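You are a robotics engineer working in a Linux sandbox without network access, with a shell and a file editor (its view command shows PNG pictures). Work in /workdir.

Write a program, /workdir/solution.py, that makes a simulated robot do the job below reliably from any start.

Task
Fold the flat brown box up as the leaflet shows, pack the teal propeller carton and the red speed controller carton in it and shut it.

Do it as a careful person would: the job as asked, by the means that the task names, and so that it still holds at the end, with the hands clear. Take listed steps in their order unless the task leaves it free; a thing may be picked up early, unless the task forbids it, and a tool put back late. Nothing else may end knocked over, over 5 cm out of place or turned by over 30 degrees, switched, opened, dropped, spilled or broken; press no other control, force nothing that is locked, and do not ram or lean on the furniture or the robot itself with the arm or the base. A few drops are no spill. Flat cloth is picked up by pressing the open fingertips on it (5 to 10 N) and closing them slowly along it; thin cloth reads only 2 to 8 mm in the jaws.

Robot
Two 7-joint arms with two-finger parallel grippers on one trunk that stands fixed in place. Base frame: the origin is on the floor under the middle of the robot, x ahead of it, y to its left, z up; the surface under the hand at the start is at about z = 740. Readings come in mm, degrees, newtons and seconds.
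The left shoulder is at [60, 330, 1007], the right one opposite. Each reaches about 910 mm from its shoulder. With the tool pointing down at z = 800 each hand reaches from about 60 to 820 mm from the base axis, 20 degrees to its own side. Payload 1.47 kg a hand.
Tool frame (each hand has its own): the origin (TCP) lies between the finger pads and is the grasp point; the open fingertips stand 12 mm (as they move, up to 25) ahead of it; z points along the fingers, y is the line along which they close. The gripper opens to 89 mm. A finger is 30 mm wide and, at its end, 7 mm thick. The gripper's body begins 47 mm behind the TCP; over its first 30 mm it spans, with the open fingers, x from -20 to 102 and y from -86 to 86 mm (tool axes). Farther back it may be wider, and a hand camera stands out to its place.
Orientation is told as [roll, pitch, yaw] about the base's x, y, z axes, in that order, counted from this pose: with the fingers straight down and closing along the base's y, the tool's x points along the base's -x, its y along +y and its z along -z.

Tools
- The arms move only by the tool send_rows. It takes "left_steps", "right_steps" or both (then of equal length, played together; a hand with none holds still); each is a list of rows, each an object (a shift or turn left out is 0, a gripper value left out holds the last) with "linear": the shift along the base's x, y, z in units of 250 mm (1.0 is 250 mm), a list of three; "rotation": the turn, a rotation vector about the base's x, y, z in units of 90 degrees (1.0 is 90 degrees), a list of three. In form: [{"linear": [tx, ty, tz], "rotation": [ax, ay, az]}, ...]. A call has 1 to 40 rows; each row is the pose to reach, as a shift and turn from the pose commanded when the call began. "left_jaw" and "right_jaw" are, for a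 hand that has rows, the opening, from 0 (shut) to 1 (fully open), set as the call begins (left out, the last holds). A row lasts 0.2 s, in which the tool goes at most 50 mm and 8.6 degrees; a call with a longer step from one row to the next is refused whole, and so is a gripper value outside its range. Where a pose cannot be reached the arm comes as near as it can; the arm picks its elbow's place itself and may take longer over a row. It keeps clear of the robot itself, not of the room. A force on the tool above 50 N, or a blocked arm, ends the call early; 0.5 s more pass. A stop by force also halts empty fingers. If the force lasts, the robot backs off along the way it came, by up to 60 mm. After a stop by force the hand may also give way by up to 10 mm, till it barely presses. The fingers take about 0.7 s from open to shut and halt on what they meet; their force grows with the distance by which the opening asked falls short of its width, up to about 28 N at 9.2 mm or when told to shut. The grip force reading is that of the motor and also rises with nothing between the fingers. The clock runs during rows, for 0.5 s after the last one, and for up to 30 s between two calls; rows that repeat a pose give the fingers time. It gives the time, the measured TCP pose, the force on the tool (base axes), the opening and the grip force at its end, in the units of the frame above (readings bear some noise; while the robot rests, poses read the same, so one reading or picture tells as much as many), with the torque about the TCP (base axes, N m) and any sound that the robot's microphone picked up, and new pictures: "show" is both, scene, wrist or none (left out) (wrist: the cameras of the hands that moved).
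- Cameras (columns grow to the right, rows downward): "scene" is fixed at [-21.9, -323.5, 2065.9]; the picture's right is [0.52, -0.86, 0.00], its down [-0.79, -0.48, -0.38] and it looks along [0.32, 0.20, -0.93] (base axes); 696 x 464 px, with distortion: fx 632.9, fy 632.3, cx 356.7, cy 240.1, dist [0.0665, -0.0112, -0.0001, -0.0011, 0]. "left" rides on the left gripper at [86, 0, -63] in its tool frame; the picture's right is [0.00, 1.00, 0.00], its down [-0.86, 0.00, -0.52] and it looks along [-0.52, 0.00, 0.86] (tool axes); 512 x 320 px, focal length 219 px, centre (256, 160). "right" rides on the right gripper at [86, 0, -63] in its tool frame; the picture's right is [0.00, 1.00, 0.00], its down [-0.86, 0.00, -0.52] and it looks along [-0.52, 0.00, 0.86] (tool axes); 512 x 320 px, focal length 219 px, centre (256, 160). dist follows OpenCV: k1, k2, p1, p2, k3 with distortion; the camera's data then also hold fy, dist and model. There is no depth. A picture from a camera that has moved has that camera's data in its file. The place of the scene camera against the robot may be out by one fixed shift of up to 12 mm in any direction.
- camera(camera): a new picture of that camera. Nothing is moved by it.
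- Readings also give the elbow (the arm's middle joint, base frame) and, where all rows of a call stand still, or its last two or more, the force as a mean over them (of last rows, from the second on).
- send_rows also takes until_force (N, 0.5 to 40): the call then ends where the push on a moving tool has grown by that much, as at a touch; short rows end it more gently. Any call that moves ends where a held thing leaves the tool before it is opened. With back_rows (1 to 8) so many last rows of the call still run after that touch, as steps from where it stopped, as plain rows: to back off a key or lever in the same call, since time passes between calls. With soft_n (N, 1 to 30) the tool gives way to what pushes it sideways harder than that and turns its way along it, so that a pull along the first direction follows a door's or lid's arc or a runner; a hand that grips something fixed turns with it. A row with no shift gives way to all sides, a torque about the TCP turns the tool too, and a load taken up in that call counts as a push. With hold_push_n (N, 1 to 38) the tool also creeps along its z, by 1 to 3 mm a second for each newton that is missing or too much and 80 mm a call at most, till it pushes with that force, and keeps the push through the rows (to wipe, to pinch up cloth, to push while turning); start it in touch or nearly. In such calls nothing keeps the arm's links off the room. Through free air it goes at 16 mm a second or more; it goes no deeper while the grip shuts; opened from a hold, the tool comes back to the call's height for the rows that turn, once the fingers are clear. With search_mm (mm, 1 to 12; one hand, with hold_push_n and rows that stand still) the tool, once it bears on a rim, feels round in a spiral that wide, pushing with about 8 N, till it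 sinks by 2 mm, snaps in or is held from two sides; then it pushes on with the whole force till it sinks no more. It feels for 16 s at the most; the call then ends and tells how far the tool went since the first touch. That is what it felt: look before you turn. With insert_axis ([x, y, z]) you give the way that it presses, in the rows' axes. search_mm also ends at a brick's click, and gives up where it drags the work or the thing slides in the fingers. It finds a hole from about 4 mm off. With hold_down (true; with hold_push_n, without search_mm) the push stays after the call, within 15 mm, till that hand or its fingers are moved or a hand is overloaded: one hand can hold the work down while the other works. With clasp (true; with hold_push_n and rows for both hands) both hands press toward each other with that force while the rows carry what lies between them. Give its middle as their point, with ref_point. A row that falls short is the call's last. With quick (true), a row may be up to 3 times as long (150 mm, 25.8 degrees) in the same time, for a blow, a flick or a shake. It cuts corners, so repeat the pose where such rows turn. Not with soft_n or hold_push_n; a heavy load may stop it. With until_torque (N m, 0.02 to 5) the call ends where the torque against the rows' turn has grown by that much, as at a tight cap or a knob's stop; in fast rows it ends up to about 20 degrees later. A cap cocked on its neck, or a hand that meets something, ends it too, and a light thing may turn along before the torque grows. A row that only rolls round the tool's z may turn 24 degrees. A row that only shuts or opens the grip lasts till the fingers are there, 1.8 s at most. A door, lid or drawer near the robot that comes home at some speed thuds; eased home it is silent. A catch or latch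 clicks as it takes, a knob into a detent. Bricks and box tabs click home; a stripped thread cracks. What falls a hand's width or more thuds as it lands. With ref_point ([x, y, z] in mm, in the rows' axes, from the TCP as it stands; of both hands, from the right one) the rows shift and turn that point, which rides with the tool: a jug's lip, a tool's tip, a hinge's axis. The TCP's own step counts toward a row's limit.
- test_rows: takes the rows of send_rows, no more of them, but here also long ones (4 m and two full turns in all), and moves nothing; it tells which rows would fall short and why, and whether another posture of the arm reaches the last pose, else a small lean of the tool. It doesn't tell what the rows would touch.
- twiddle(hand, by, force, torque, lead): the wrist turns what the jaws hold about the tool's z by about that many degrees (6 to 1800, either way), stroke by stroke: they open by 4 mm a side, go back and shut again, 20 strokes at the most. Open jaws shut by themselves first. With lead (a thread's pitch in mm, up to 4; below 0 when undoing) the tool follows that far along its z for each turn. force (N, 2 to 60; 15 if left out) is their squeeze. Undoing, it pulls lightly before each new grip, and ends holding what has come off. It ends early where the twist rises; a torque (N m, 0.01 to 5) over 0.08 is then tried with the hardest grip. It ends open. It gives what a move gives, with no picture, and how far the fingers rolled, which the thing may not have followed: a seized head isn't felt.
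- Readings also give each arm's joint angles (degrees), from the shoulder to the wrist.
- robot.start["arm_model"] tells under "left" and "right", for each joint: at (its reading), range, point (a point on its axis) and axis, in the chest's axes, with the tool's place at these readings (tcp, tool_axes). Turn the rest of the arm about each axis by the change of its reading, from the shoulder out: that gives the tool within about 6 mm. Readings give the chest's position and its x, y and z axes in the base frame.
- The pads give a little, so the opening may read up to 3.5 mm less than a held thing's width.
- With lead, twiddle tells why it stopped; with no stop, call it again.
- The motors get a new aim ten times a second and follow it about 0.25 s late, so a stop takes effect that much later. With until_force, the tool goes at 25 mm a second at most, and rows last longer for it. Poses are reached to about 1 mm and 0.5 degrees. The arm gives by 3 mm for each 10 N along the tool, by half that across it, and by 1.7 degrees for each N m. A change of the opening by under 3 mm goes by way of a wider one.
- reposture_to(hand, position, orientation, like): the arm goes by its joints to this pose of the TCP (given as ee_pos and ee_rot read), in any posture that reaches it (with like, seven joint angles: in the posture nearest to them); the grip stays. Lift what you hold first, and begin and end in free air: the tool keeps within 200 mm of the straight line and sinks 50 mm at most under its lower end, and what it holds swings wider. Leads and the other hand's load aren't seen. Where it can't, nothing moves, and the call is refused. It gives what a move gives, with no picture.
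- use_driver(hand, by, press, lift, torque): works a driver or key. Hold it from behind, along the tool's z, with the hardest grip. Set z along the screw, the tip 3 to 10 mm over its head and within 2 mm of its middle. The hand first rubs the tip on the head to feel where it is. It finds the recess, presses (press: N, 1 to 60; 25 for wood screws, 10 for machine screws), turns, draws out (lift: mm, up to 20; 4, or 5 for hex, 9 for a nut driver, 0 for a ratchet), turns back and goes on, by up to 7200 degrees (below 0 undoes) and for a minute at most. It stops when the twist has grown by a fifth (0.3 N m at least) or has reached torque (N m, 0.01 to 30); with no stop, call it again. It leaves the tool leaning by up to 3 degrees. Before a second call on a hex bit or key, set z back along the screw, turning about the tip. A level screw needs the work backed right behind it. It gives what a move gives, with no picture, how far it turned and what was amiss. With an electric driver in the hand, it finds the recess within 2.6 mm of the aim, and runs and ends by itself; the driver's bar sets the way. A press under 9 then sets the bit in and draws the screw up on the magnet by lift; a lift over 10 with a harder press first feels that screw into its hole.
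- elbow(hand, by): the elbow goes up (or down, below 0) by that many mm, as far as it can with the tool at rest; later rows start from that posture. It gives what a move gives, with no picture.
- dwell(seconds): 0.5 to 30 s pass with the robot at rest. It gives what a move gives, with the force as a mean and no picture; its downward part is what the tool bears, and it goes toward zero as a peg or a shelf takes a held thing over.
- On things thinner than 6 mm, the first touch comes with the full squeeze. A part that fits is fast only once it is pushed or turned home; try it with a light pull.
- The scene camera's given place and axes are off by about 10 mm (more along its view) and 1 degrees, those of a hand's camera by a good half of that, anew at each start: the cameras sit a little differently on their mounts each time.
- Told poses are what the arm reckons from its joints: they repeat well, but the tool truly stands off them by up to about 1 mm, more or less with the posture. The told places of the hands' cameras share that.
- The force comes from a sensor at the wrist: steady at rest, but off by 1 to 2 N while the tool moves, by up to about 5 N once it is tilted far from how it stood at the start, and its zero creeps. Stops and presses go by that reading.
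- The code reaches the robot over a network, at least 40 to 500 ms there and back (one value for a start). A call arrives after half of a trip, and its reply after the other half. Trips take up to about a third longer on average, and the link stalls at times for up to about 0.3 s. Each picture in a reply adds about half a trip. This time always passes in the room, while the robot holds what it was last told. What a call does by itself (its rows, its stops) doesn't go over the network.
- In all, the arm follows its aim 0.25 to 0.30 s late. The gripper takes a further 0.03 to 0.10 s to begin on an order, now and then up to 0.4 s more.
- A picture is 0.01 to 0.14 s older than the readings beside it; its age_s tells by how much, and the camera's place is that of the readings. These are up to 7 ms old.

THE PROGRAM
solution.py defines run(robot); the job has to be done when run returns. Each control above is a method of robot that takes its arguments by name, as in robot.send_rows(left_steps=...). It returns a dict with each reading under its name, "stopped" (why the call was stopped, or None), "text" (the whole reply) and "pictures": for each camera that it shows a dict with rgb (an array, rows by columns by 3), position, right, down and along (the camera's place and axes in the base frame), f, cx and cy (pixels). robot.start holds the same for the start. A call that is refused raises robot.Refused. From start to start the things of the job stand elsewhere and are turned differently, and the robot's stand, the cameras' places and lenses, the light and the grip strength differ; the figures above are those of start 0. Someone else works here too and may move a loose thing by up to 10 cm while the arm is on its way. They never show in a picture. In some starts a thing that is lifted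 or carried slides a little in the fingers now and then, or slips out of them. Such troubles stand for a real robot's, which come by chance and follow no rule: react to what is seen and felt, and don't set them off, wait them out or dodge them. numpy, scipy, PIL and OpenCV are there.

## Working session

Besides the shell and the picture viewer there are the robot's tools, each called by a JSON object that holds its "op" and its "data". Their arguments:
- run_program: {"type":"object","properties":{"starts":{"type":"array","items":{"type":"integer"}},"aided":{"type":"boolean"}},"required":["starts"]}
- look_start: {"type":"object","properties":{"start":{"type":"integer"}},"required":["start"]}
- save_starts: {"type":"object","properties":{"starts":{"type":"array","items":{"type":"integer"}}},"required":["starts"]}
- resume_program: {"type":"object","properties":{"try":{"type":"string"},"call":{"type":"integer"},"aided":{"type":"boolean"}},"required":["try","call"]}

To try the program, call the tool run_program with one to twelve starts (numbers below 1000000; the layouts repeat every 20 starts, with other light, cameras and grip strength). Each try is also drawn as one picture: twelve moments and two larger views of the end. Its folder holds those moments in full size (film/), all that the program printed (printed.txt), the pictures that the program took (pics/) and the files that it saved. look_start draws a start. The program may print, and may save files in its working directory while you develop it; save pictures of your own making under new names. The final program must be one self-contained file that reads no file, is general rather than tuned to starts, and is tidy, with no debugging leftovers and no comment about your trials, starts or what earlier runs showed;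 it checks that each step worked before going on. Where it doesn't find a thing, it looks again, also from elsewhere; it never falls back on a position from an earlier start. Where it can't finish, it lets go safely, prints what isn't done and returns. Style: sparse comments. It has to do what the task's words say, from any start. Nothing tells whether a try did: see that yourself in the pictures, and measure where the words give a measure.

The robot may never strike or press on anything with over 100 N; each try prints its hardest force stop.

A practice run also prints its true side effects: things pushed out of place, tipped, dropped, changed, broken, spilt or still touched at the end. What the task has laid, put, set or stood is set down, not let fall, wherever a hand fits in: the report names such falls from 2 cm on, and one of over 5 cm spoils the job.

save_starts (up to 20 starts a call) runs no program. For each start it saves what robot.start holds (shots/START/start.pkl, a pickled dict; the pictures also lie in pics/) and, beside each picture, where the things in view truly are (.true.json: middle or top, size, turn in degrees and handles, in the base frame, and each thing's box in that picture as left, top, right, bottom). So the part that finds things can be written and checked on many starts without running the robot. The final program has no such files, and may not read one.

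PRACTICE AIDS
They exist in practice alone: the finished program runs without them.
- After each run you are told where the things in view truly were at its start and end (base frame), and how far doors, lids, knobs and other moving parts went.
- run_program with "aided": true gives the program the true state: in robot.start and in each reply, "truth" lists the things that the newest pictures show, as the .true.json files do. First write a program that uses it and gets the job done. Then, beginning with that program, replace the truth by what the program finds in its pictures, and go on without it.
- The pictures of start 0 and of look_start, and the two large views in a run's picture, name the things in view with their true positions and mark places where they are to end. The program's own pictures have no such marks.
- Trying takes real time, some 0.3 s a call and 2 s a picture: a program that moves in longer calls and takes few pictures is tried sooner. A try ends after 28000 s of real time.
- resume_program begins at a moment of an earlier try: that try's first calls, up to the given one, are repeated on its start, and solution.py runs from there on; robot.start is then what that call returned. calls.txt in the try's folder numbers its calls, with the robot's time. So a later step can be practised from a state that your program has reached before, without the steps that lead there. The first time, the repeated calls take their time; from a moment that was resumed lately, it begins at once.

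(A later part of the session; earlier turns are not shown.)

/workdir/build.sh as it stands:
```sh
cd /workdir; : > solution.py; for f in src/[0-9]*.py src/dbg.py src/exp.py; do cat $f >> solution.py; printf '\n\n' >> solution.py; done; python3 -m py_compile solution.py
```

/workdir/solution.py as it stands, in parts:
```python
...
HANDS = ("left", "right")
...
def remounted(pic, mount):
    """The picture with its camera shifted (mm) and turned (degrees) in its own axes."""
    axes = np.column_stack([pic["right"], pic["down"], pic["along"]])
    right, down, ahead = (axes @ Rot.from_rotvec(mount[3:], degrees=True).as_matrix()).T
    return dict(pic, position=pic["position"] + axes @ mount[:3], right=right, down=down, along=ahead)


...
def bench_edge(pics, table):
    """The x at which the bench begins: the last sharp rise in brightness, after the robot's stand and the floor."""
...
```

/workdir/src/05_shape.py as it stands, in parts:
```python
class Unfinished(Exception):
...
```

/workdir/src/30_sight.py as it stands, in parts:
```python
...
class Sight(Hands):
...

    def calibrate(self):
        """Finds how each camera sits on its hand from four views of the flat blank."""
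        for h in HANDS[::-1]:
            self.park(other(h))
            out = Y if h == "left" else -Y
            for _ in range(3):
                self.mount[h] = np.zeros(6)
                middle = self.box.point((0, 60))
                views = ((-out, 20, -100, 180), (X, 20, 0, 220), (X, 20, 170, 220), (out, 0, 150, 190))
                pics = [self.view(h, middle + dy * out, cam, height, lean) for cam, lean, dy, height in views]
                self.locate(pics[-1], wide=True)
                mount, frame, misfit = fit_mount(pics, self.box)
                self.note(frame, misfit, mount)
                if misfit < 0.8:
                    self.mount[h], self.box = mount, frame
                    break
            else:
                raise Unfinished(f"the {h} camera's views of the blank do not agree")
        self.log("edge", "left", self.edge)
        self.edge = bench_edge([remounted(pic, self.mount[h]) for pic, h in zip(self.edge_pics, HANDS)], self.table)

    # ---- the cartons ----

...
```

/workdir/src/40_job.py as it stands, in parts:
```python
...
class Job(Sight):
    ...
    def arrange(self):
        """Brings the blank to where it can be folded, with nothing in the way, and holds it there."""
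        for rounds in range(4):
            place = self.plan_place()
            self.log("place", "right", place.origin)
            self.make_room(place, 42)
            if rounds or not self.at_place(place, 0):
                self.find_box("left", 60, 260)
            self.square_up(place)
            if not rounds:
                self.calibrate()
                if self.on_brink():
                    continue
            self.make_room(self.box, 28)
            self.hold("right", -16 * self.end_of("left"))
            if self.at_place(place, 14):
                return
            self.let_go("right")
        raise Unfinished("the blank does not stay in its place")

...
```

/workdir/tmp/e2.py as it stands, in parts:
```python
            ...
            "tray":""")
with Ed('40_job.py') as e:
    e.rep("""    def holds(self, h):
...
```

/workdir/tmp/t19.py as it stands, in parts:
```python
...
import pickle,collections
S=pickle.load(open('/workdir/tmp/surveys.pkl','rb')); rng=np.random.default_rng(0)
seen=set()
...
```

View /workdir/runs/081_start125/film.png

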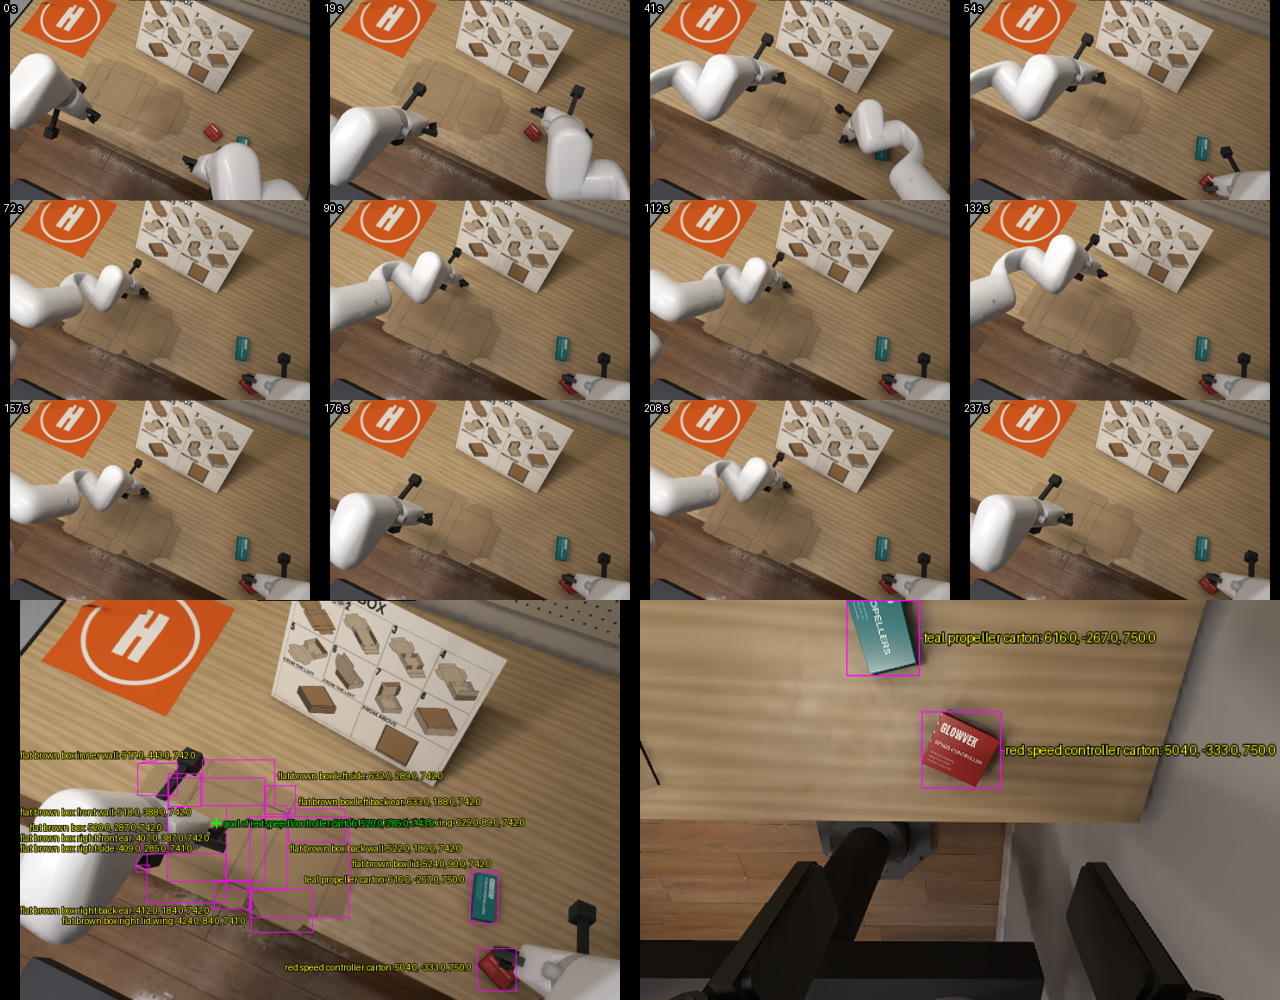

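```bash
cd /workdir; cat src/exp.py; sed -n 1,88p src/dbg.py | head -60; cat sum.py
```

```text
_run=run; _init=Job.__init__; JOB=[]; _gu=Job.give_up
def init2(self,robot): _init(self,robot); JOB.append(self)
def gu2(self):
    import traceback; print(traceback.format_exc()[-500:]); _gu(self)
Job.__init__=init2; Job.give_up=gu2
@quiet
def run(robot):
    DEEP.update(("swing","upright","entered","free"))
    try: _run(robot)
    finally: j=JOB[-1]; print('edge',j.edge,[(r,f1(p.min(0)-(j.edge,0)),f1(p.max(0)-(j.edge,0))) for p,r in j.clutter or []])
import pickle
SHORT={'left side':'sL','right side':'sR','left front ear':'efL','right front ear':'efR','left back ear':'ebL','right back ear':'ebR','front wall':'fw','wall top':'top','inner wall':'in','back wall':'bw','lid':'lid','left lid wing':'wL','right lid wing':'wR','lid flap':'flap'}
DEEP=set(); SEEN={}; SHOTS=[]; SAID={}
def things(r): return {t['name'].replace('flat brown box ',''):t for t in r.get('truth',[])}
def angles(r):
    T=things(r); out=[]
    for k,s in SHORT.items():
        if k in T and abs(T[k]['now']-SAID.get(k,0))>=1.5: out.append(f"{s}={T[k]['now']:.0f}"); SAID[k]=T[k]['now']
    return ' '.join(out)
def true_frame(r):
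    T=things(r); b=T['flat brown box']; c=vec(*b['centre']); c[2]=740
    return Frame(c,turn(Z,b['yaw'])@Y)
def notes(r): return [l[:170] for l in r['text'].split('\n') if any(w in l for w in ('short','leant','sound','click','heard','left the','slid','clear of'))]
def f1(v): return '['+' '.join(f'{x:.1f}' for x in v)+']'
def _log(self,tag,h,*more):
    r=self.arms.last
    if tag in DEEP: r=dict(r,truth=self.robot.camera(camera='scene')['truth']+r['truth'])
    p,R=self.arms.pose(h); b=things(r).get('flat brown box')
    print(f"{r['t']:.0f}s",tag,h[0],*[f'{m:.1f}' if isinstance(m,float) else m for m in more],(r['stopped'] or '')[:7],*((f1(self.box.local(p+reach(self.arms.width(h))*R[:,2])),'F',f1(self.felt(h))) if self.box else ()),angles(r),
          *(('H',f1(self.felt(other(h))),f1(self.box.local(self.arms.pose(other(h))[0]))) if other(h) in self.pressing else ()),
          *(('box',f1(self.box.local(b['centre'])[:2]),round((b['yaw']-math.degrees(math.atan2(-self.box.axes[0,1],self.box.axes[1,1]))+180)%360-180),b['tilt'] or '') if b and self.box else ()))
Hands.log=_log
def _picture(self,h):
    self.robot.dwell(seconds=0.5)
    r=self.robot.camera(camera=h); pic=r['pictures'][h]; SEEN.update(things(r))
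    SHOTS.append(dict(hand=h,stage=self.stage,pic=pic,pose=self.arms.pose(h),truth=r.get('truth',[]),t=self.arms.last['t'],pressing=set(self.pressing),mount=self.mount[h],guess=self.box and (self.box.origin,self.box.axes[:,1])))
    return remounted(pic,self.mount[h])
Sight.picture=_picture
def tframe(sh):
    T=things(sh)
    if 'flat brown box' not in T: return None
    b=T['flat brown box']; c=np.array(b['centre'][:2],float); a=np.radians(b['yaw']); v=np.array([-np.sin(a),np.cos(a)]); u=np.array([v[1],-v[0]])
    P=np.array([c]+[T[k]['centre'][:2] for k in ('front wall','wall top','inner wall','back wall','lid','lid flap') if k in T],float)-c
    A=np.vstack([np.column_stack([np.ones(len(P)),P@v]),[0,57]]); k=np.linalg.lstsq(A,np.append(P@u,0),rcond=None)[0]
    return Frame(np.append(c+k[0]*u,740),v+k[1]*u)
def _note(self,f,a,b):
    sh=SHOTS[-1]; head=f"   see {len(SHOTS)-1} {sh['hand'][0]} {self.stage}"
    if isinstance(f,np.ndarray):
        t=[t for s in SHOTS[-5:] for k,t in things(s).items() if k.startswith(b[0])]; C=f+CUBE*CARTONS[b[0]]@a.T
        print('fallen',len(SHOTS)-1,b[0],f1(self.box.local(f)),'tilt',round(math.degrees(math.acos(abs(a[2,2])))),f'top {C[:,2].max()-740:.0f} mis {b[1]:.2f}',*(('err',f1(f-t[-1]['centre']),t[-1]['tilt'],t[-1]['foot_top_z'][1]-740,t[-1]['yaw']) if t else ()))
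    elif isinstance(f,Carton):
        t=[t for k,t in things(sh).items() if k.startswith(a)]; e=''
        if t:
            t=t[0]; yaw=t['yaw']+(0 if t['size'][0]>t['size'][1] else 90)
            e='err '+f1([*(f.frame.origin-t['centre'])[:2],(math.degrees(math.atan2(f.frame.axes[1,1],f.frame.axes[0,1]))-yaw+90)%180-90])
        print(head,a,f.size[2],f1(f.frame.origin[:2]),f'{b:.2f}',e)
    else:
        t=tframe(sh); e=''
        if t: p=t.local(sh['pose'][0])[:2].clip(-200,200); e='err '+f1([*(t.local(f.point(p))[:2]-p),f.skew()-t.skew()])
        print(head,f1([*f.origin[:2],f.skew()]),f'{a:.1f}',f1(b),e)
Sight.note=_note
def quiet(f):
    import io,contextlib,traceback
    def g(robot):
        buf=io.StringIO(); SEEN.update(things(robot.start))
        try:
            with contextlib.redirect_stdout(buf):
                try: f(robot)
                except Exception: print(traceback.format_exc()[-700:])
        finally:
import sys,glob,re
n=int(sys.argv[1]); 
for d in sorted(glob.glob('/workdir/runs/*'))[-n:]:
    L=open(d+'/log.txt').read().split('\n'); print('==',d[14:],len(L),'lines'); cal=0; cnt={}
    for l in L:
        m=re.match(r'\d+s (\w+) ',l)
        if m: cnt[m.group(1)]=cnt.get(m.group(1),0)+1
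        if l.startswith('   see'):
            nums=re.findall(r'\[([^\]]*)\]',l); e=re.search(r'err \[(.*)\]',l)
            carton='teal' in l or 'red' in l
            if not carton and len(nums[1].split())==6: 
                cal+=1; mis=float(l.split(']')[1].split()[0])
                if mis>0.5 or e and max(abs(float(x)) for x in e.group(1).split())>2.5: print(l[:130])
                continue
            if carton:
                if float(l.split(']')[1].split()[0])<0.8 or e and max(abs(float(x)) for x in e.group(1).split())>(5 if cal>1 else 12): print(l[:130])
                continue
            sup=[float(x) for x in nums[1].split()]
            bad=min(sup)<2.6
            if e:
                u,v,a=map(float,e.group(1).split()); lim=3.2 if cal>1 else 14
                bad|=abs(u)>lim or abs(v)>lim+(2.5 if re.search(' (lid|wing|wings|open) ',l) else 0) or abs(a)>1.6
            if bad: print(l[:130])
        elif l.startswith('  !'): print(l[:130])
        elif m and ('refused' in l or 'leant' in l or m.group(1) in ('place','home','topped','fly') or m.group(1)=='down' and abs(float(l.split()[4]))>3): print(l[:150])
        elif not m and l.strip() and not l.startswith('    '): print(l[:40 if l.startswith('edge') else 170])
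    print('  ',{k:v for k,v in cnt.items() if k in('shoved','hold','preload','swept','ear','wedge','flap','rolled','eased','gripped','down','repost')})
```

```bash
cd /workdir; cp tmp/exp_full.py src/exp.py; cat >> src/exp.py <<'E'
def _stop(self): raise Unfinished("stop here")
Job.sides=_stop
E
bash build.sh
```

```text
(no output)
```

{"op": "run_program", "data": {"starts": [125], "aided": true}}

```text
start 125: the program ran to its end; ended at 231 s after 157 calls; force stops 0; side effects: none; picture: runs/082_start125/film.png
truly, at the start (base frame, mm): flat brown box middle [624.0, 290.0, 741.0], turned -179.0 degrees; teal propeller carton middle [616.0, -267.0, 750.0], turned -167.0 degrees; flat brown box inside top [624.0, 289.0, 743.0], turned -179.0 degrees; red speed controller carton middle [628.0, -143.0, 750.0], turned -115.0 degrees; flat brown box right side middle [513.0, 288.0, 741.0], turned to 0.0 degrees (shut 90.0, open 0.0); flat brown box right back ear middle [515.0, 187.0, 741.0], turned to 0.0 degrees (shut 90.0, open 0.0); flat brown box right front ear middle [511.0, 390.0, 741.0], turned to -0.0 degrees (shut 90.0, open 0.0); flat brown box back wall middle [626.0, 189.0, 741.0], turned to -0.0 degrees (shut 90.0, open 0.0); flat brown box right lid wing middle [528.0, 88.0, 741.0], turned to 0.0 degrees (shut 90.0, open 0.0); flat brown box front wall middle [622.0, 392.0, 741.0], turned to -0.0 degrees (shut 90.0, open 0.0); flat brown box wall top middle [621.0, 419.0, 741.0], turned to -0.0 degrees (shut 90.0, open 0.0); flat brown box inner wall middle [620.0, 447.0, 741.0], turned to 0.0 degrees (shut 90.0, open 0.0); flat brown box lid flap middle [630.0, 2.0, 741.0], turned to 0.0 degrees (shut 90.0, open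 0.0); flat brown box lid middle [628.0, 93.0, 741.0], turned to 0.0 degrees (shut 90.0, open 0.0); flat brown box left side middle [735.0, 293.0, 741.0], turned to 0.0 degrees (shut 90.0, open 0.0); flat brown box left back ear middle [737.0, 192.0, 741.0], turned to 0.0 degrees (shut 90.0, open 0.0)
truly, at the end (base frame, mm): flat brown box middle [521.0, 286.0, 742.0], turned -179.0 degrees; teal propeller carton middle [616.0, -267.0, 750.0], turned -167.0 degrees; flat brown box inside top [521.0, 285.0, 743.0], turned -179.0 degrees; red speed controller carton middle [502.0, -333.0, 750.0], turned -114.0 degrees; flat brown box right back ear middle [412.0, 183.0, 742.0], turned to 0.0 degrees (shut 90.0, open 0.0); flat brown box right side middle [410.0, 284.0, 742.0], turned to 0.0 degrees (shut 90.0, open 0.0); flat brown box back wall middle [523.0, 185.0, 742.0], turned to -0.0 degrees (shut 90.0, open 0.0); flat brown box right lid wing middle [425.0, 84.0, 742.0], turned to 0.0 degrees (shut 90.0, open 0.0); flat brown box lid middle [526.0, 89.0, 742.0], turned to 0.0 degrees (shut 90.0, open 0.0); flat brown box right front ear middle [408.0, 386.0, 742.0], turned to 0.0 degrees (shut 90.0, open 0.0); flat brown box front wall middle [519.0, 388.0, 742.0], turned to 0.0 degrees (shut 90.0, open 0.0); flat brown box left back ear middle [634.0, 188.0, 742.0], turned to 0.0 degrees (shut 90.0, open 0.0); flat brown box left side middle [632.0, 289.0, 742.0], turned to -0.1 degrees (shut 90.0, open 0.0); flat brown box wall top middle [518.0, 416.0, 742.0], turned to 0.0 degrees (shut 90.0, open 0.0); flat brown box left lid wing middle [626.0, 89.0, 742.0], turned to 0.0 degrees (shut 90.0, open 0.0); flat brown box inner wall middle [517.0, 443.0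, 742.0], turned to -0.0 degrees (shut 90.0, open 0.0)
truly, parts that move: flat brown box right side turns from 90 (shut) to 0 (open) degrees: 0 at the start, 0 to 0 on the way, 0 at the end; flat brown box right back ear turns from 90 (shut) to 0 (open) degrees: 0 at the start, 0 to 0 on the way, 0 at the end; flat brown box right front ear turns from 90 (shut) to 0 (open) degrees: -0 at the start, -0 to -0 on the way, 0 at the end; flat brown box back wall turns from 90 (shut) to 0 (open) degrees: -0 at the start, -0 to -0 on the way, -0 at the end; flat brown box right lid wing turns from 90 (shut) to 0 (open) degrees: 0 at the start, 0 to 0 on the way, 0 at the end; flat brown box front wall turns from 90 (shut) to 0 (open) degrees: -0 at the start, -0 to -0 on the way, 0 at the end; flat brown box wall top turns from 90 (shut) to 0 (open) degrees: -0 at the start, -0 to -0 on the way, 0 at the end; flat brown box inner wall turns from 90 (shut) to 0 (open) degrees: 0 at the start, 0 to 0 on the way, -0 at the end
```

```bash
cd /workdir; cut -c1-170 $(ls -d runs/* | tail -1)/log.txt | head -60
```

```text
4s repost r  -400 -297 [-0.4 -0.3 -0.1] [ -5 -30  28 139   8  49  18] 
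8s repost l  363 346 [-0.3 0.3 0.0] [ 14 -29   8 142  -4  48  23] 
   see 3 l flat [629.5 293.5 1.4] 38.1 [9.0 21.9] err [6.0 -3.3 0.2]
   see 3 l flat teal 20.0 [614.7 -263.3] 0.99 err [-1.3 3.7 0.0]
   see 3 l flat red 20.0 [628.5 -134.8] 0.93 err [0.5 8.2 0.5]
21s place r [522.25613871 134.96184395 740.        ]  [-13.9 463.0 269.4] F [-0.5 -0.5 -0.1]  box [-5.6 3.3] 0 
   see 4 r flat red 20.0 [630.0 -137.8] 0.98 err [2.0 5.2 0.2]
   see 5 r flat red 20.0 [624.3 -140.1] 0.98 err [-3.7 2.9 0.2]
42s gripped r 49.5  [-15.4 433.1 3.5] F [-0.1 0.2 0.1]  box [-5.6 3.3] 0 
48s down r 49.5 0.7 stopped [-142.3 622.5 3.6] F [-0.0 0.5 0.7]  box [-5.6 3.3] 0 
   see 6 r flat red 20.0 [503.3 -329.0] 0.98 err [1.3 4.0 -0.4]
   see 7 l flat [636.1 294.8 1.2] 36.4 [13.3 13.7] err [12.4 -4.6 -0.0]
58s square l -113.9 -159.8 1.2  [-61.8 59.7 248.4] F [0.7 0.7 -0.4]  box [-12.2 4.5] 0 
65s bench l 1.0  [164.4 59.6 4.7] F [1.0 0.3 2.1]  box [-12.2 4.5] 0 
69s shoved l  [155.8 59.5 6.8] F [0.6 0.3 -0.1]  box [-1.3 8.8] 1 
   see 8 l flat [534.0 291.2 1.3] 36.5 [10.4 13.7] err [12.7 -4.9 -0.0]
73s square l -11.8 -156.2 1.3  [-68.3 54.8 248.5] F [0.5 0.3 -0.1]  box [-13.1 4.9] 0 
80s bench l 1.1  [164.6 59.6 4.8] F [-0.8 -0.2 3.0]  box [-13.1 4.9] 0 
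83s shoved l  [155.9 59.5 7.9] F [0.6 0.5 -0.3]  box [-1.3 4.2] 1 
   see 9 l flat [533.5 291.3 1.3] 35.1 [10.4 14.0] err [12.3 -4.1 -0.1]
87s square l -11.2 -156.3 1.3  [-68.4 58.1 248.0] F [0.5 0.2 -0.5]  box [-12.6 4.0] 0 
94s bench l 1.1  [164.9 60.0 4.7] F [-0.6 -0.1 2.3]  box [-12.6 4.0] 0 
96s shoved l  [155.7 60.0 7.7] F [0.6 0.3 -0.5]  box [-1.3 4.3] 1 
   see 10 l flat [533.7 291.0 1.3] 35.6 [11.1 14.1] err [12.4 -3.8 -0.1]
101s square l -11.4 -156.0 1.3  [-68.0 57.7 248.7] F [0.7 0.1 -0.1]  box [-12.8 3.7] 0 
108s bench l 0.9  [164.6 59.9 4.6] F [-1.5 0.1 3.2]  box [-12.8 3.7] 0 
110s shoved l  [156.0 60.2 7.7] F [0.9 0.3 0.3]  box [-1.3 4.0] 1 
   see 11 l flat [534.0 291.0 1.3] 34.9 [10.3 13.5] err [12.7 -3.8 -0.1]
114s square l -11.7 -156.0 1.3  [-68.1 58.0 248.4] F [0.4 0.3 0.0]  box [-13.0 3.7] 0 
121s bench l 1.2  [164.7 59.8 4.8] F [0.0 -0.1 2.5]  box [-13.0 3.7] 0 
124s shoved l  [155.9 59.0 8.0] F [0.8 0.3 -0.6]  box [-1.3 4.0] 1 
   see 12 l flat [533.7 291.0 1.3] 35.4 [10.8 14.0] err [12.4 -3.8 -0.1]
128s square l -11.4 -156.0 1.3  [-67.9 58.0 248.1] F [1.0 0.5 -0.4]  box [-12.8 3.7] 0 
135s bench l 1.0  [164.6 59.8 4.7] F [-0.2 -0.3 2.5]  box [-12.8 3.7] 0 
138s shoved l  [156.3 59.3 7.7] F [0.7 0.5 0.1]  box [-1.3 4.0] 1 
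   see 13 l flat [533.8 290.9 1.3] 35.4 [10.9 13.7] err [12.5 -3.8 -0.1]
142s square l -11.5 -156.0 1.3  [-67.9 58.1 248.3] F [0.9 0.4 -0.6]  box [-12.8 3.7] 0 
149s bench l 0.8  [164.2 59.6 4.5] F [-1.1 0.3 3.0]  box [-12.8 3.7] 0 
152s shoved l  [156.5 60.2 6.9] F [0.8 0.6 -0.4]  box [-1.3 3.9] 1 
   see 14 l flat [533.8 291.1 1.3] 36.2 [10.7 13.7] err [12.6 -3.9 -0.1]
156s square l -11.5 -156.1 1.3  [-68.3 58.1 248.0] F [1.0 0.1 -0.4]  box [-12.9 3.8] 0 
163s bench l 1.0  [164.8 59.5 4.7] F [0.1 -0.2 2.8]  box [-12.9 3.8] 0 
166s shoved l  [156.3 59.8 7.5] F [0.7 0.4 -0.4]  box [-1.3 4.1] 1 
   see 15 l flat [533.8 291.0 1.3] 35.8 [10.7 13.7] err [12.6 -3.8 -0.1]
170s square l -11.6 -156.0 1.3  [-67.8 58.2 248.6] F [1.2 0.4 -0.4]  box [-12.9 3.7] 0 
177s bench l 1.1  [164.6 59.8 4.7] F [-1.1 -0.2 2.8]  box [-12.9 3.7] 0 
179s shoved l  [156.1 59.7 7.9] F [0.8 0.2 -0.1]  box [-1.3 5.0] 1 
   see 16 l flat [533.6 291.0 1.2] 35.4 [11.0 14.2] err [12.6 -4.8 -0.1]
184s square l -11.3 -156.0 1.2  [-67.6 58.2 247.9] F [0.7 0.1 -1.0]  box [-12.7 4.7] 0 
191s bench l 0.7  [164.7 59.7 4.4] F [-0.2 -0.1 2.5]  box [-12.7 4.7] 0 
193s shoved l  [156.5 59.1 7.3] F [0.7 0.8 -0.4]  box [-1.3 5.0] 1 
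   see 17 l flat [533.4 291.0 1.3] 34.6 [10.6 13.9] err [12.5 -4.8 -0.1]
198s square l -11.2 -156.0 1.3  [-68.5 57.9 248.1] F [0.8 0.4 -0.2]  box [-12.6 4.7] 0 
204s bench l 1.0  [164.4 60.5 4.7] F [-0.3 0.2 2.5]  box [-12.6 4.7] 0 
207s shoved l  [155.9 59.9 7.0] F [0.7 0.5 -0.4]  box [-1.3 5.0] 1 
   see 18 l flat [533.2 291.0 1.3] 33.7 [10.6 13.8] err [12.2 -4.8 -0.1]
211s square l -10.9 -156.1 1.3  [-67.4 58.1 248.0] F [0.8 0.2 -0.7]  box [-12.3 4.8] 0 
218s bench l 0.9  [165.0 59.8 4.6] F [1.4 0.6 2.6]  box [-12.3 4.8] 0 
221s shoved l  [156.3 59.9 7.9] F [0.2 0.4 -0.3]  box [-1.3 5.0] 1 
   see 19 l flat [533.7 291.0 1.2] 36.1 [10.8 14.2] err [12.7 -4.9 -0.1]
```

```bash
cd /workdir; python3 - <<'E'
import sys; sys.path.insert(0,'/workdir/tmp'); from ed import Ed
with Ed('30_sight.py') as e:
    e.rep('''    def calibrate(self):
        """Finds how each camera sits on its hand from four views of the flat blank."""
        for h in HANDS[::-1]:
''','''    def calibrate(self, hands):
        """Finds how each of these hands' cameras sits on it from four views of the flat blank."""
        for h in hands[::-1]:
''')
    e.rep('''        self.log("edge", "left", self.edge)
        self.edge = bench_edge([remounted(pic, self.mount[h]) for pic, h in zip(self.edge_pics, HANDS)], self.table)
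''','''        self.log("edge", "left", self.edge)
        self.edge = bench_edge([remounted(pic, self.mount[h]) for pic, h in zip(self.edge_pics, hands)], self.table)
        self.log("edge", "left", self.edge)
''')
with Ed('40_job.py') as e:
    e.rep('''and holds it there."""
        for rounds in range(4):
''','''and holds it there."""
        self.calibrate(["left"])
        for rounds in range(4):
''')
    e.rep('''                self.calibrate()
''','''                self.calibrate(HANDS)
''')
E
bash build.sh; grep -n "def survey" -A3 solution.py | head
```

```text
802:    def survey(self):
803-        """Finds the bench's edge, what stands on the bench, the blank and the cartons."""
804-        for h, y, elbow_y in (("right", -170, -295), ("left", 200, 350)):
805-            self.arms.reposture(h, (vec(440, y, self.table + 280), attitude(X, -20 * X)), READY, elbow_y)
```

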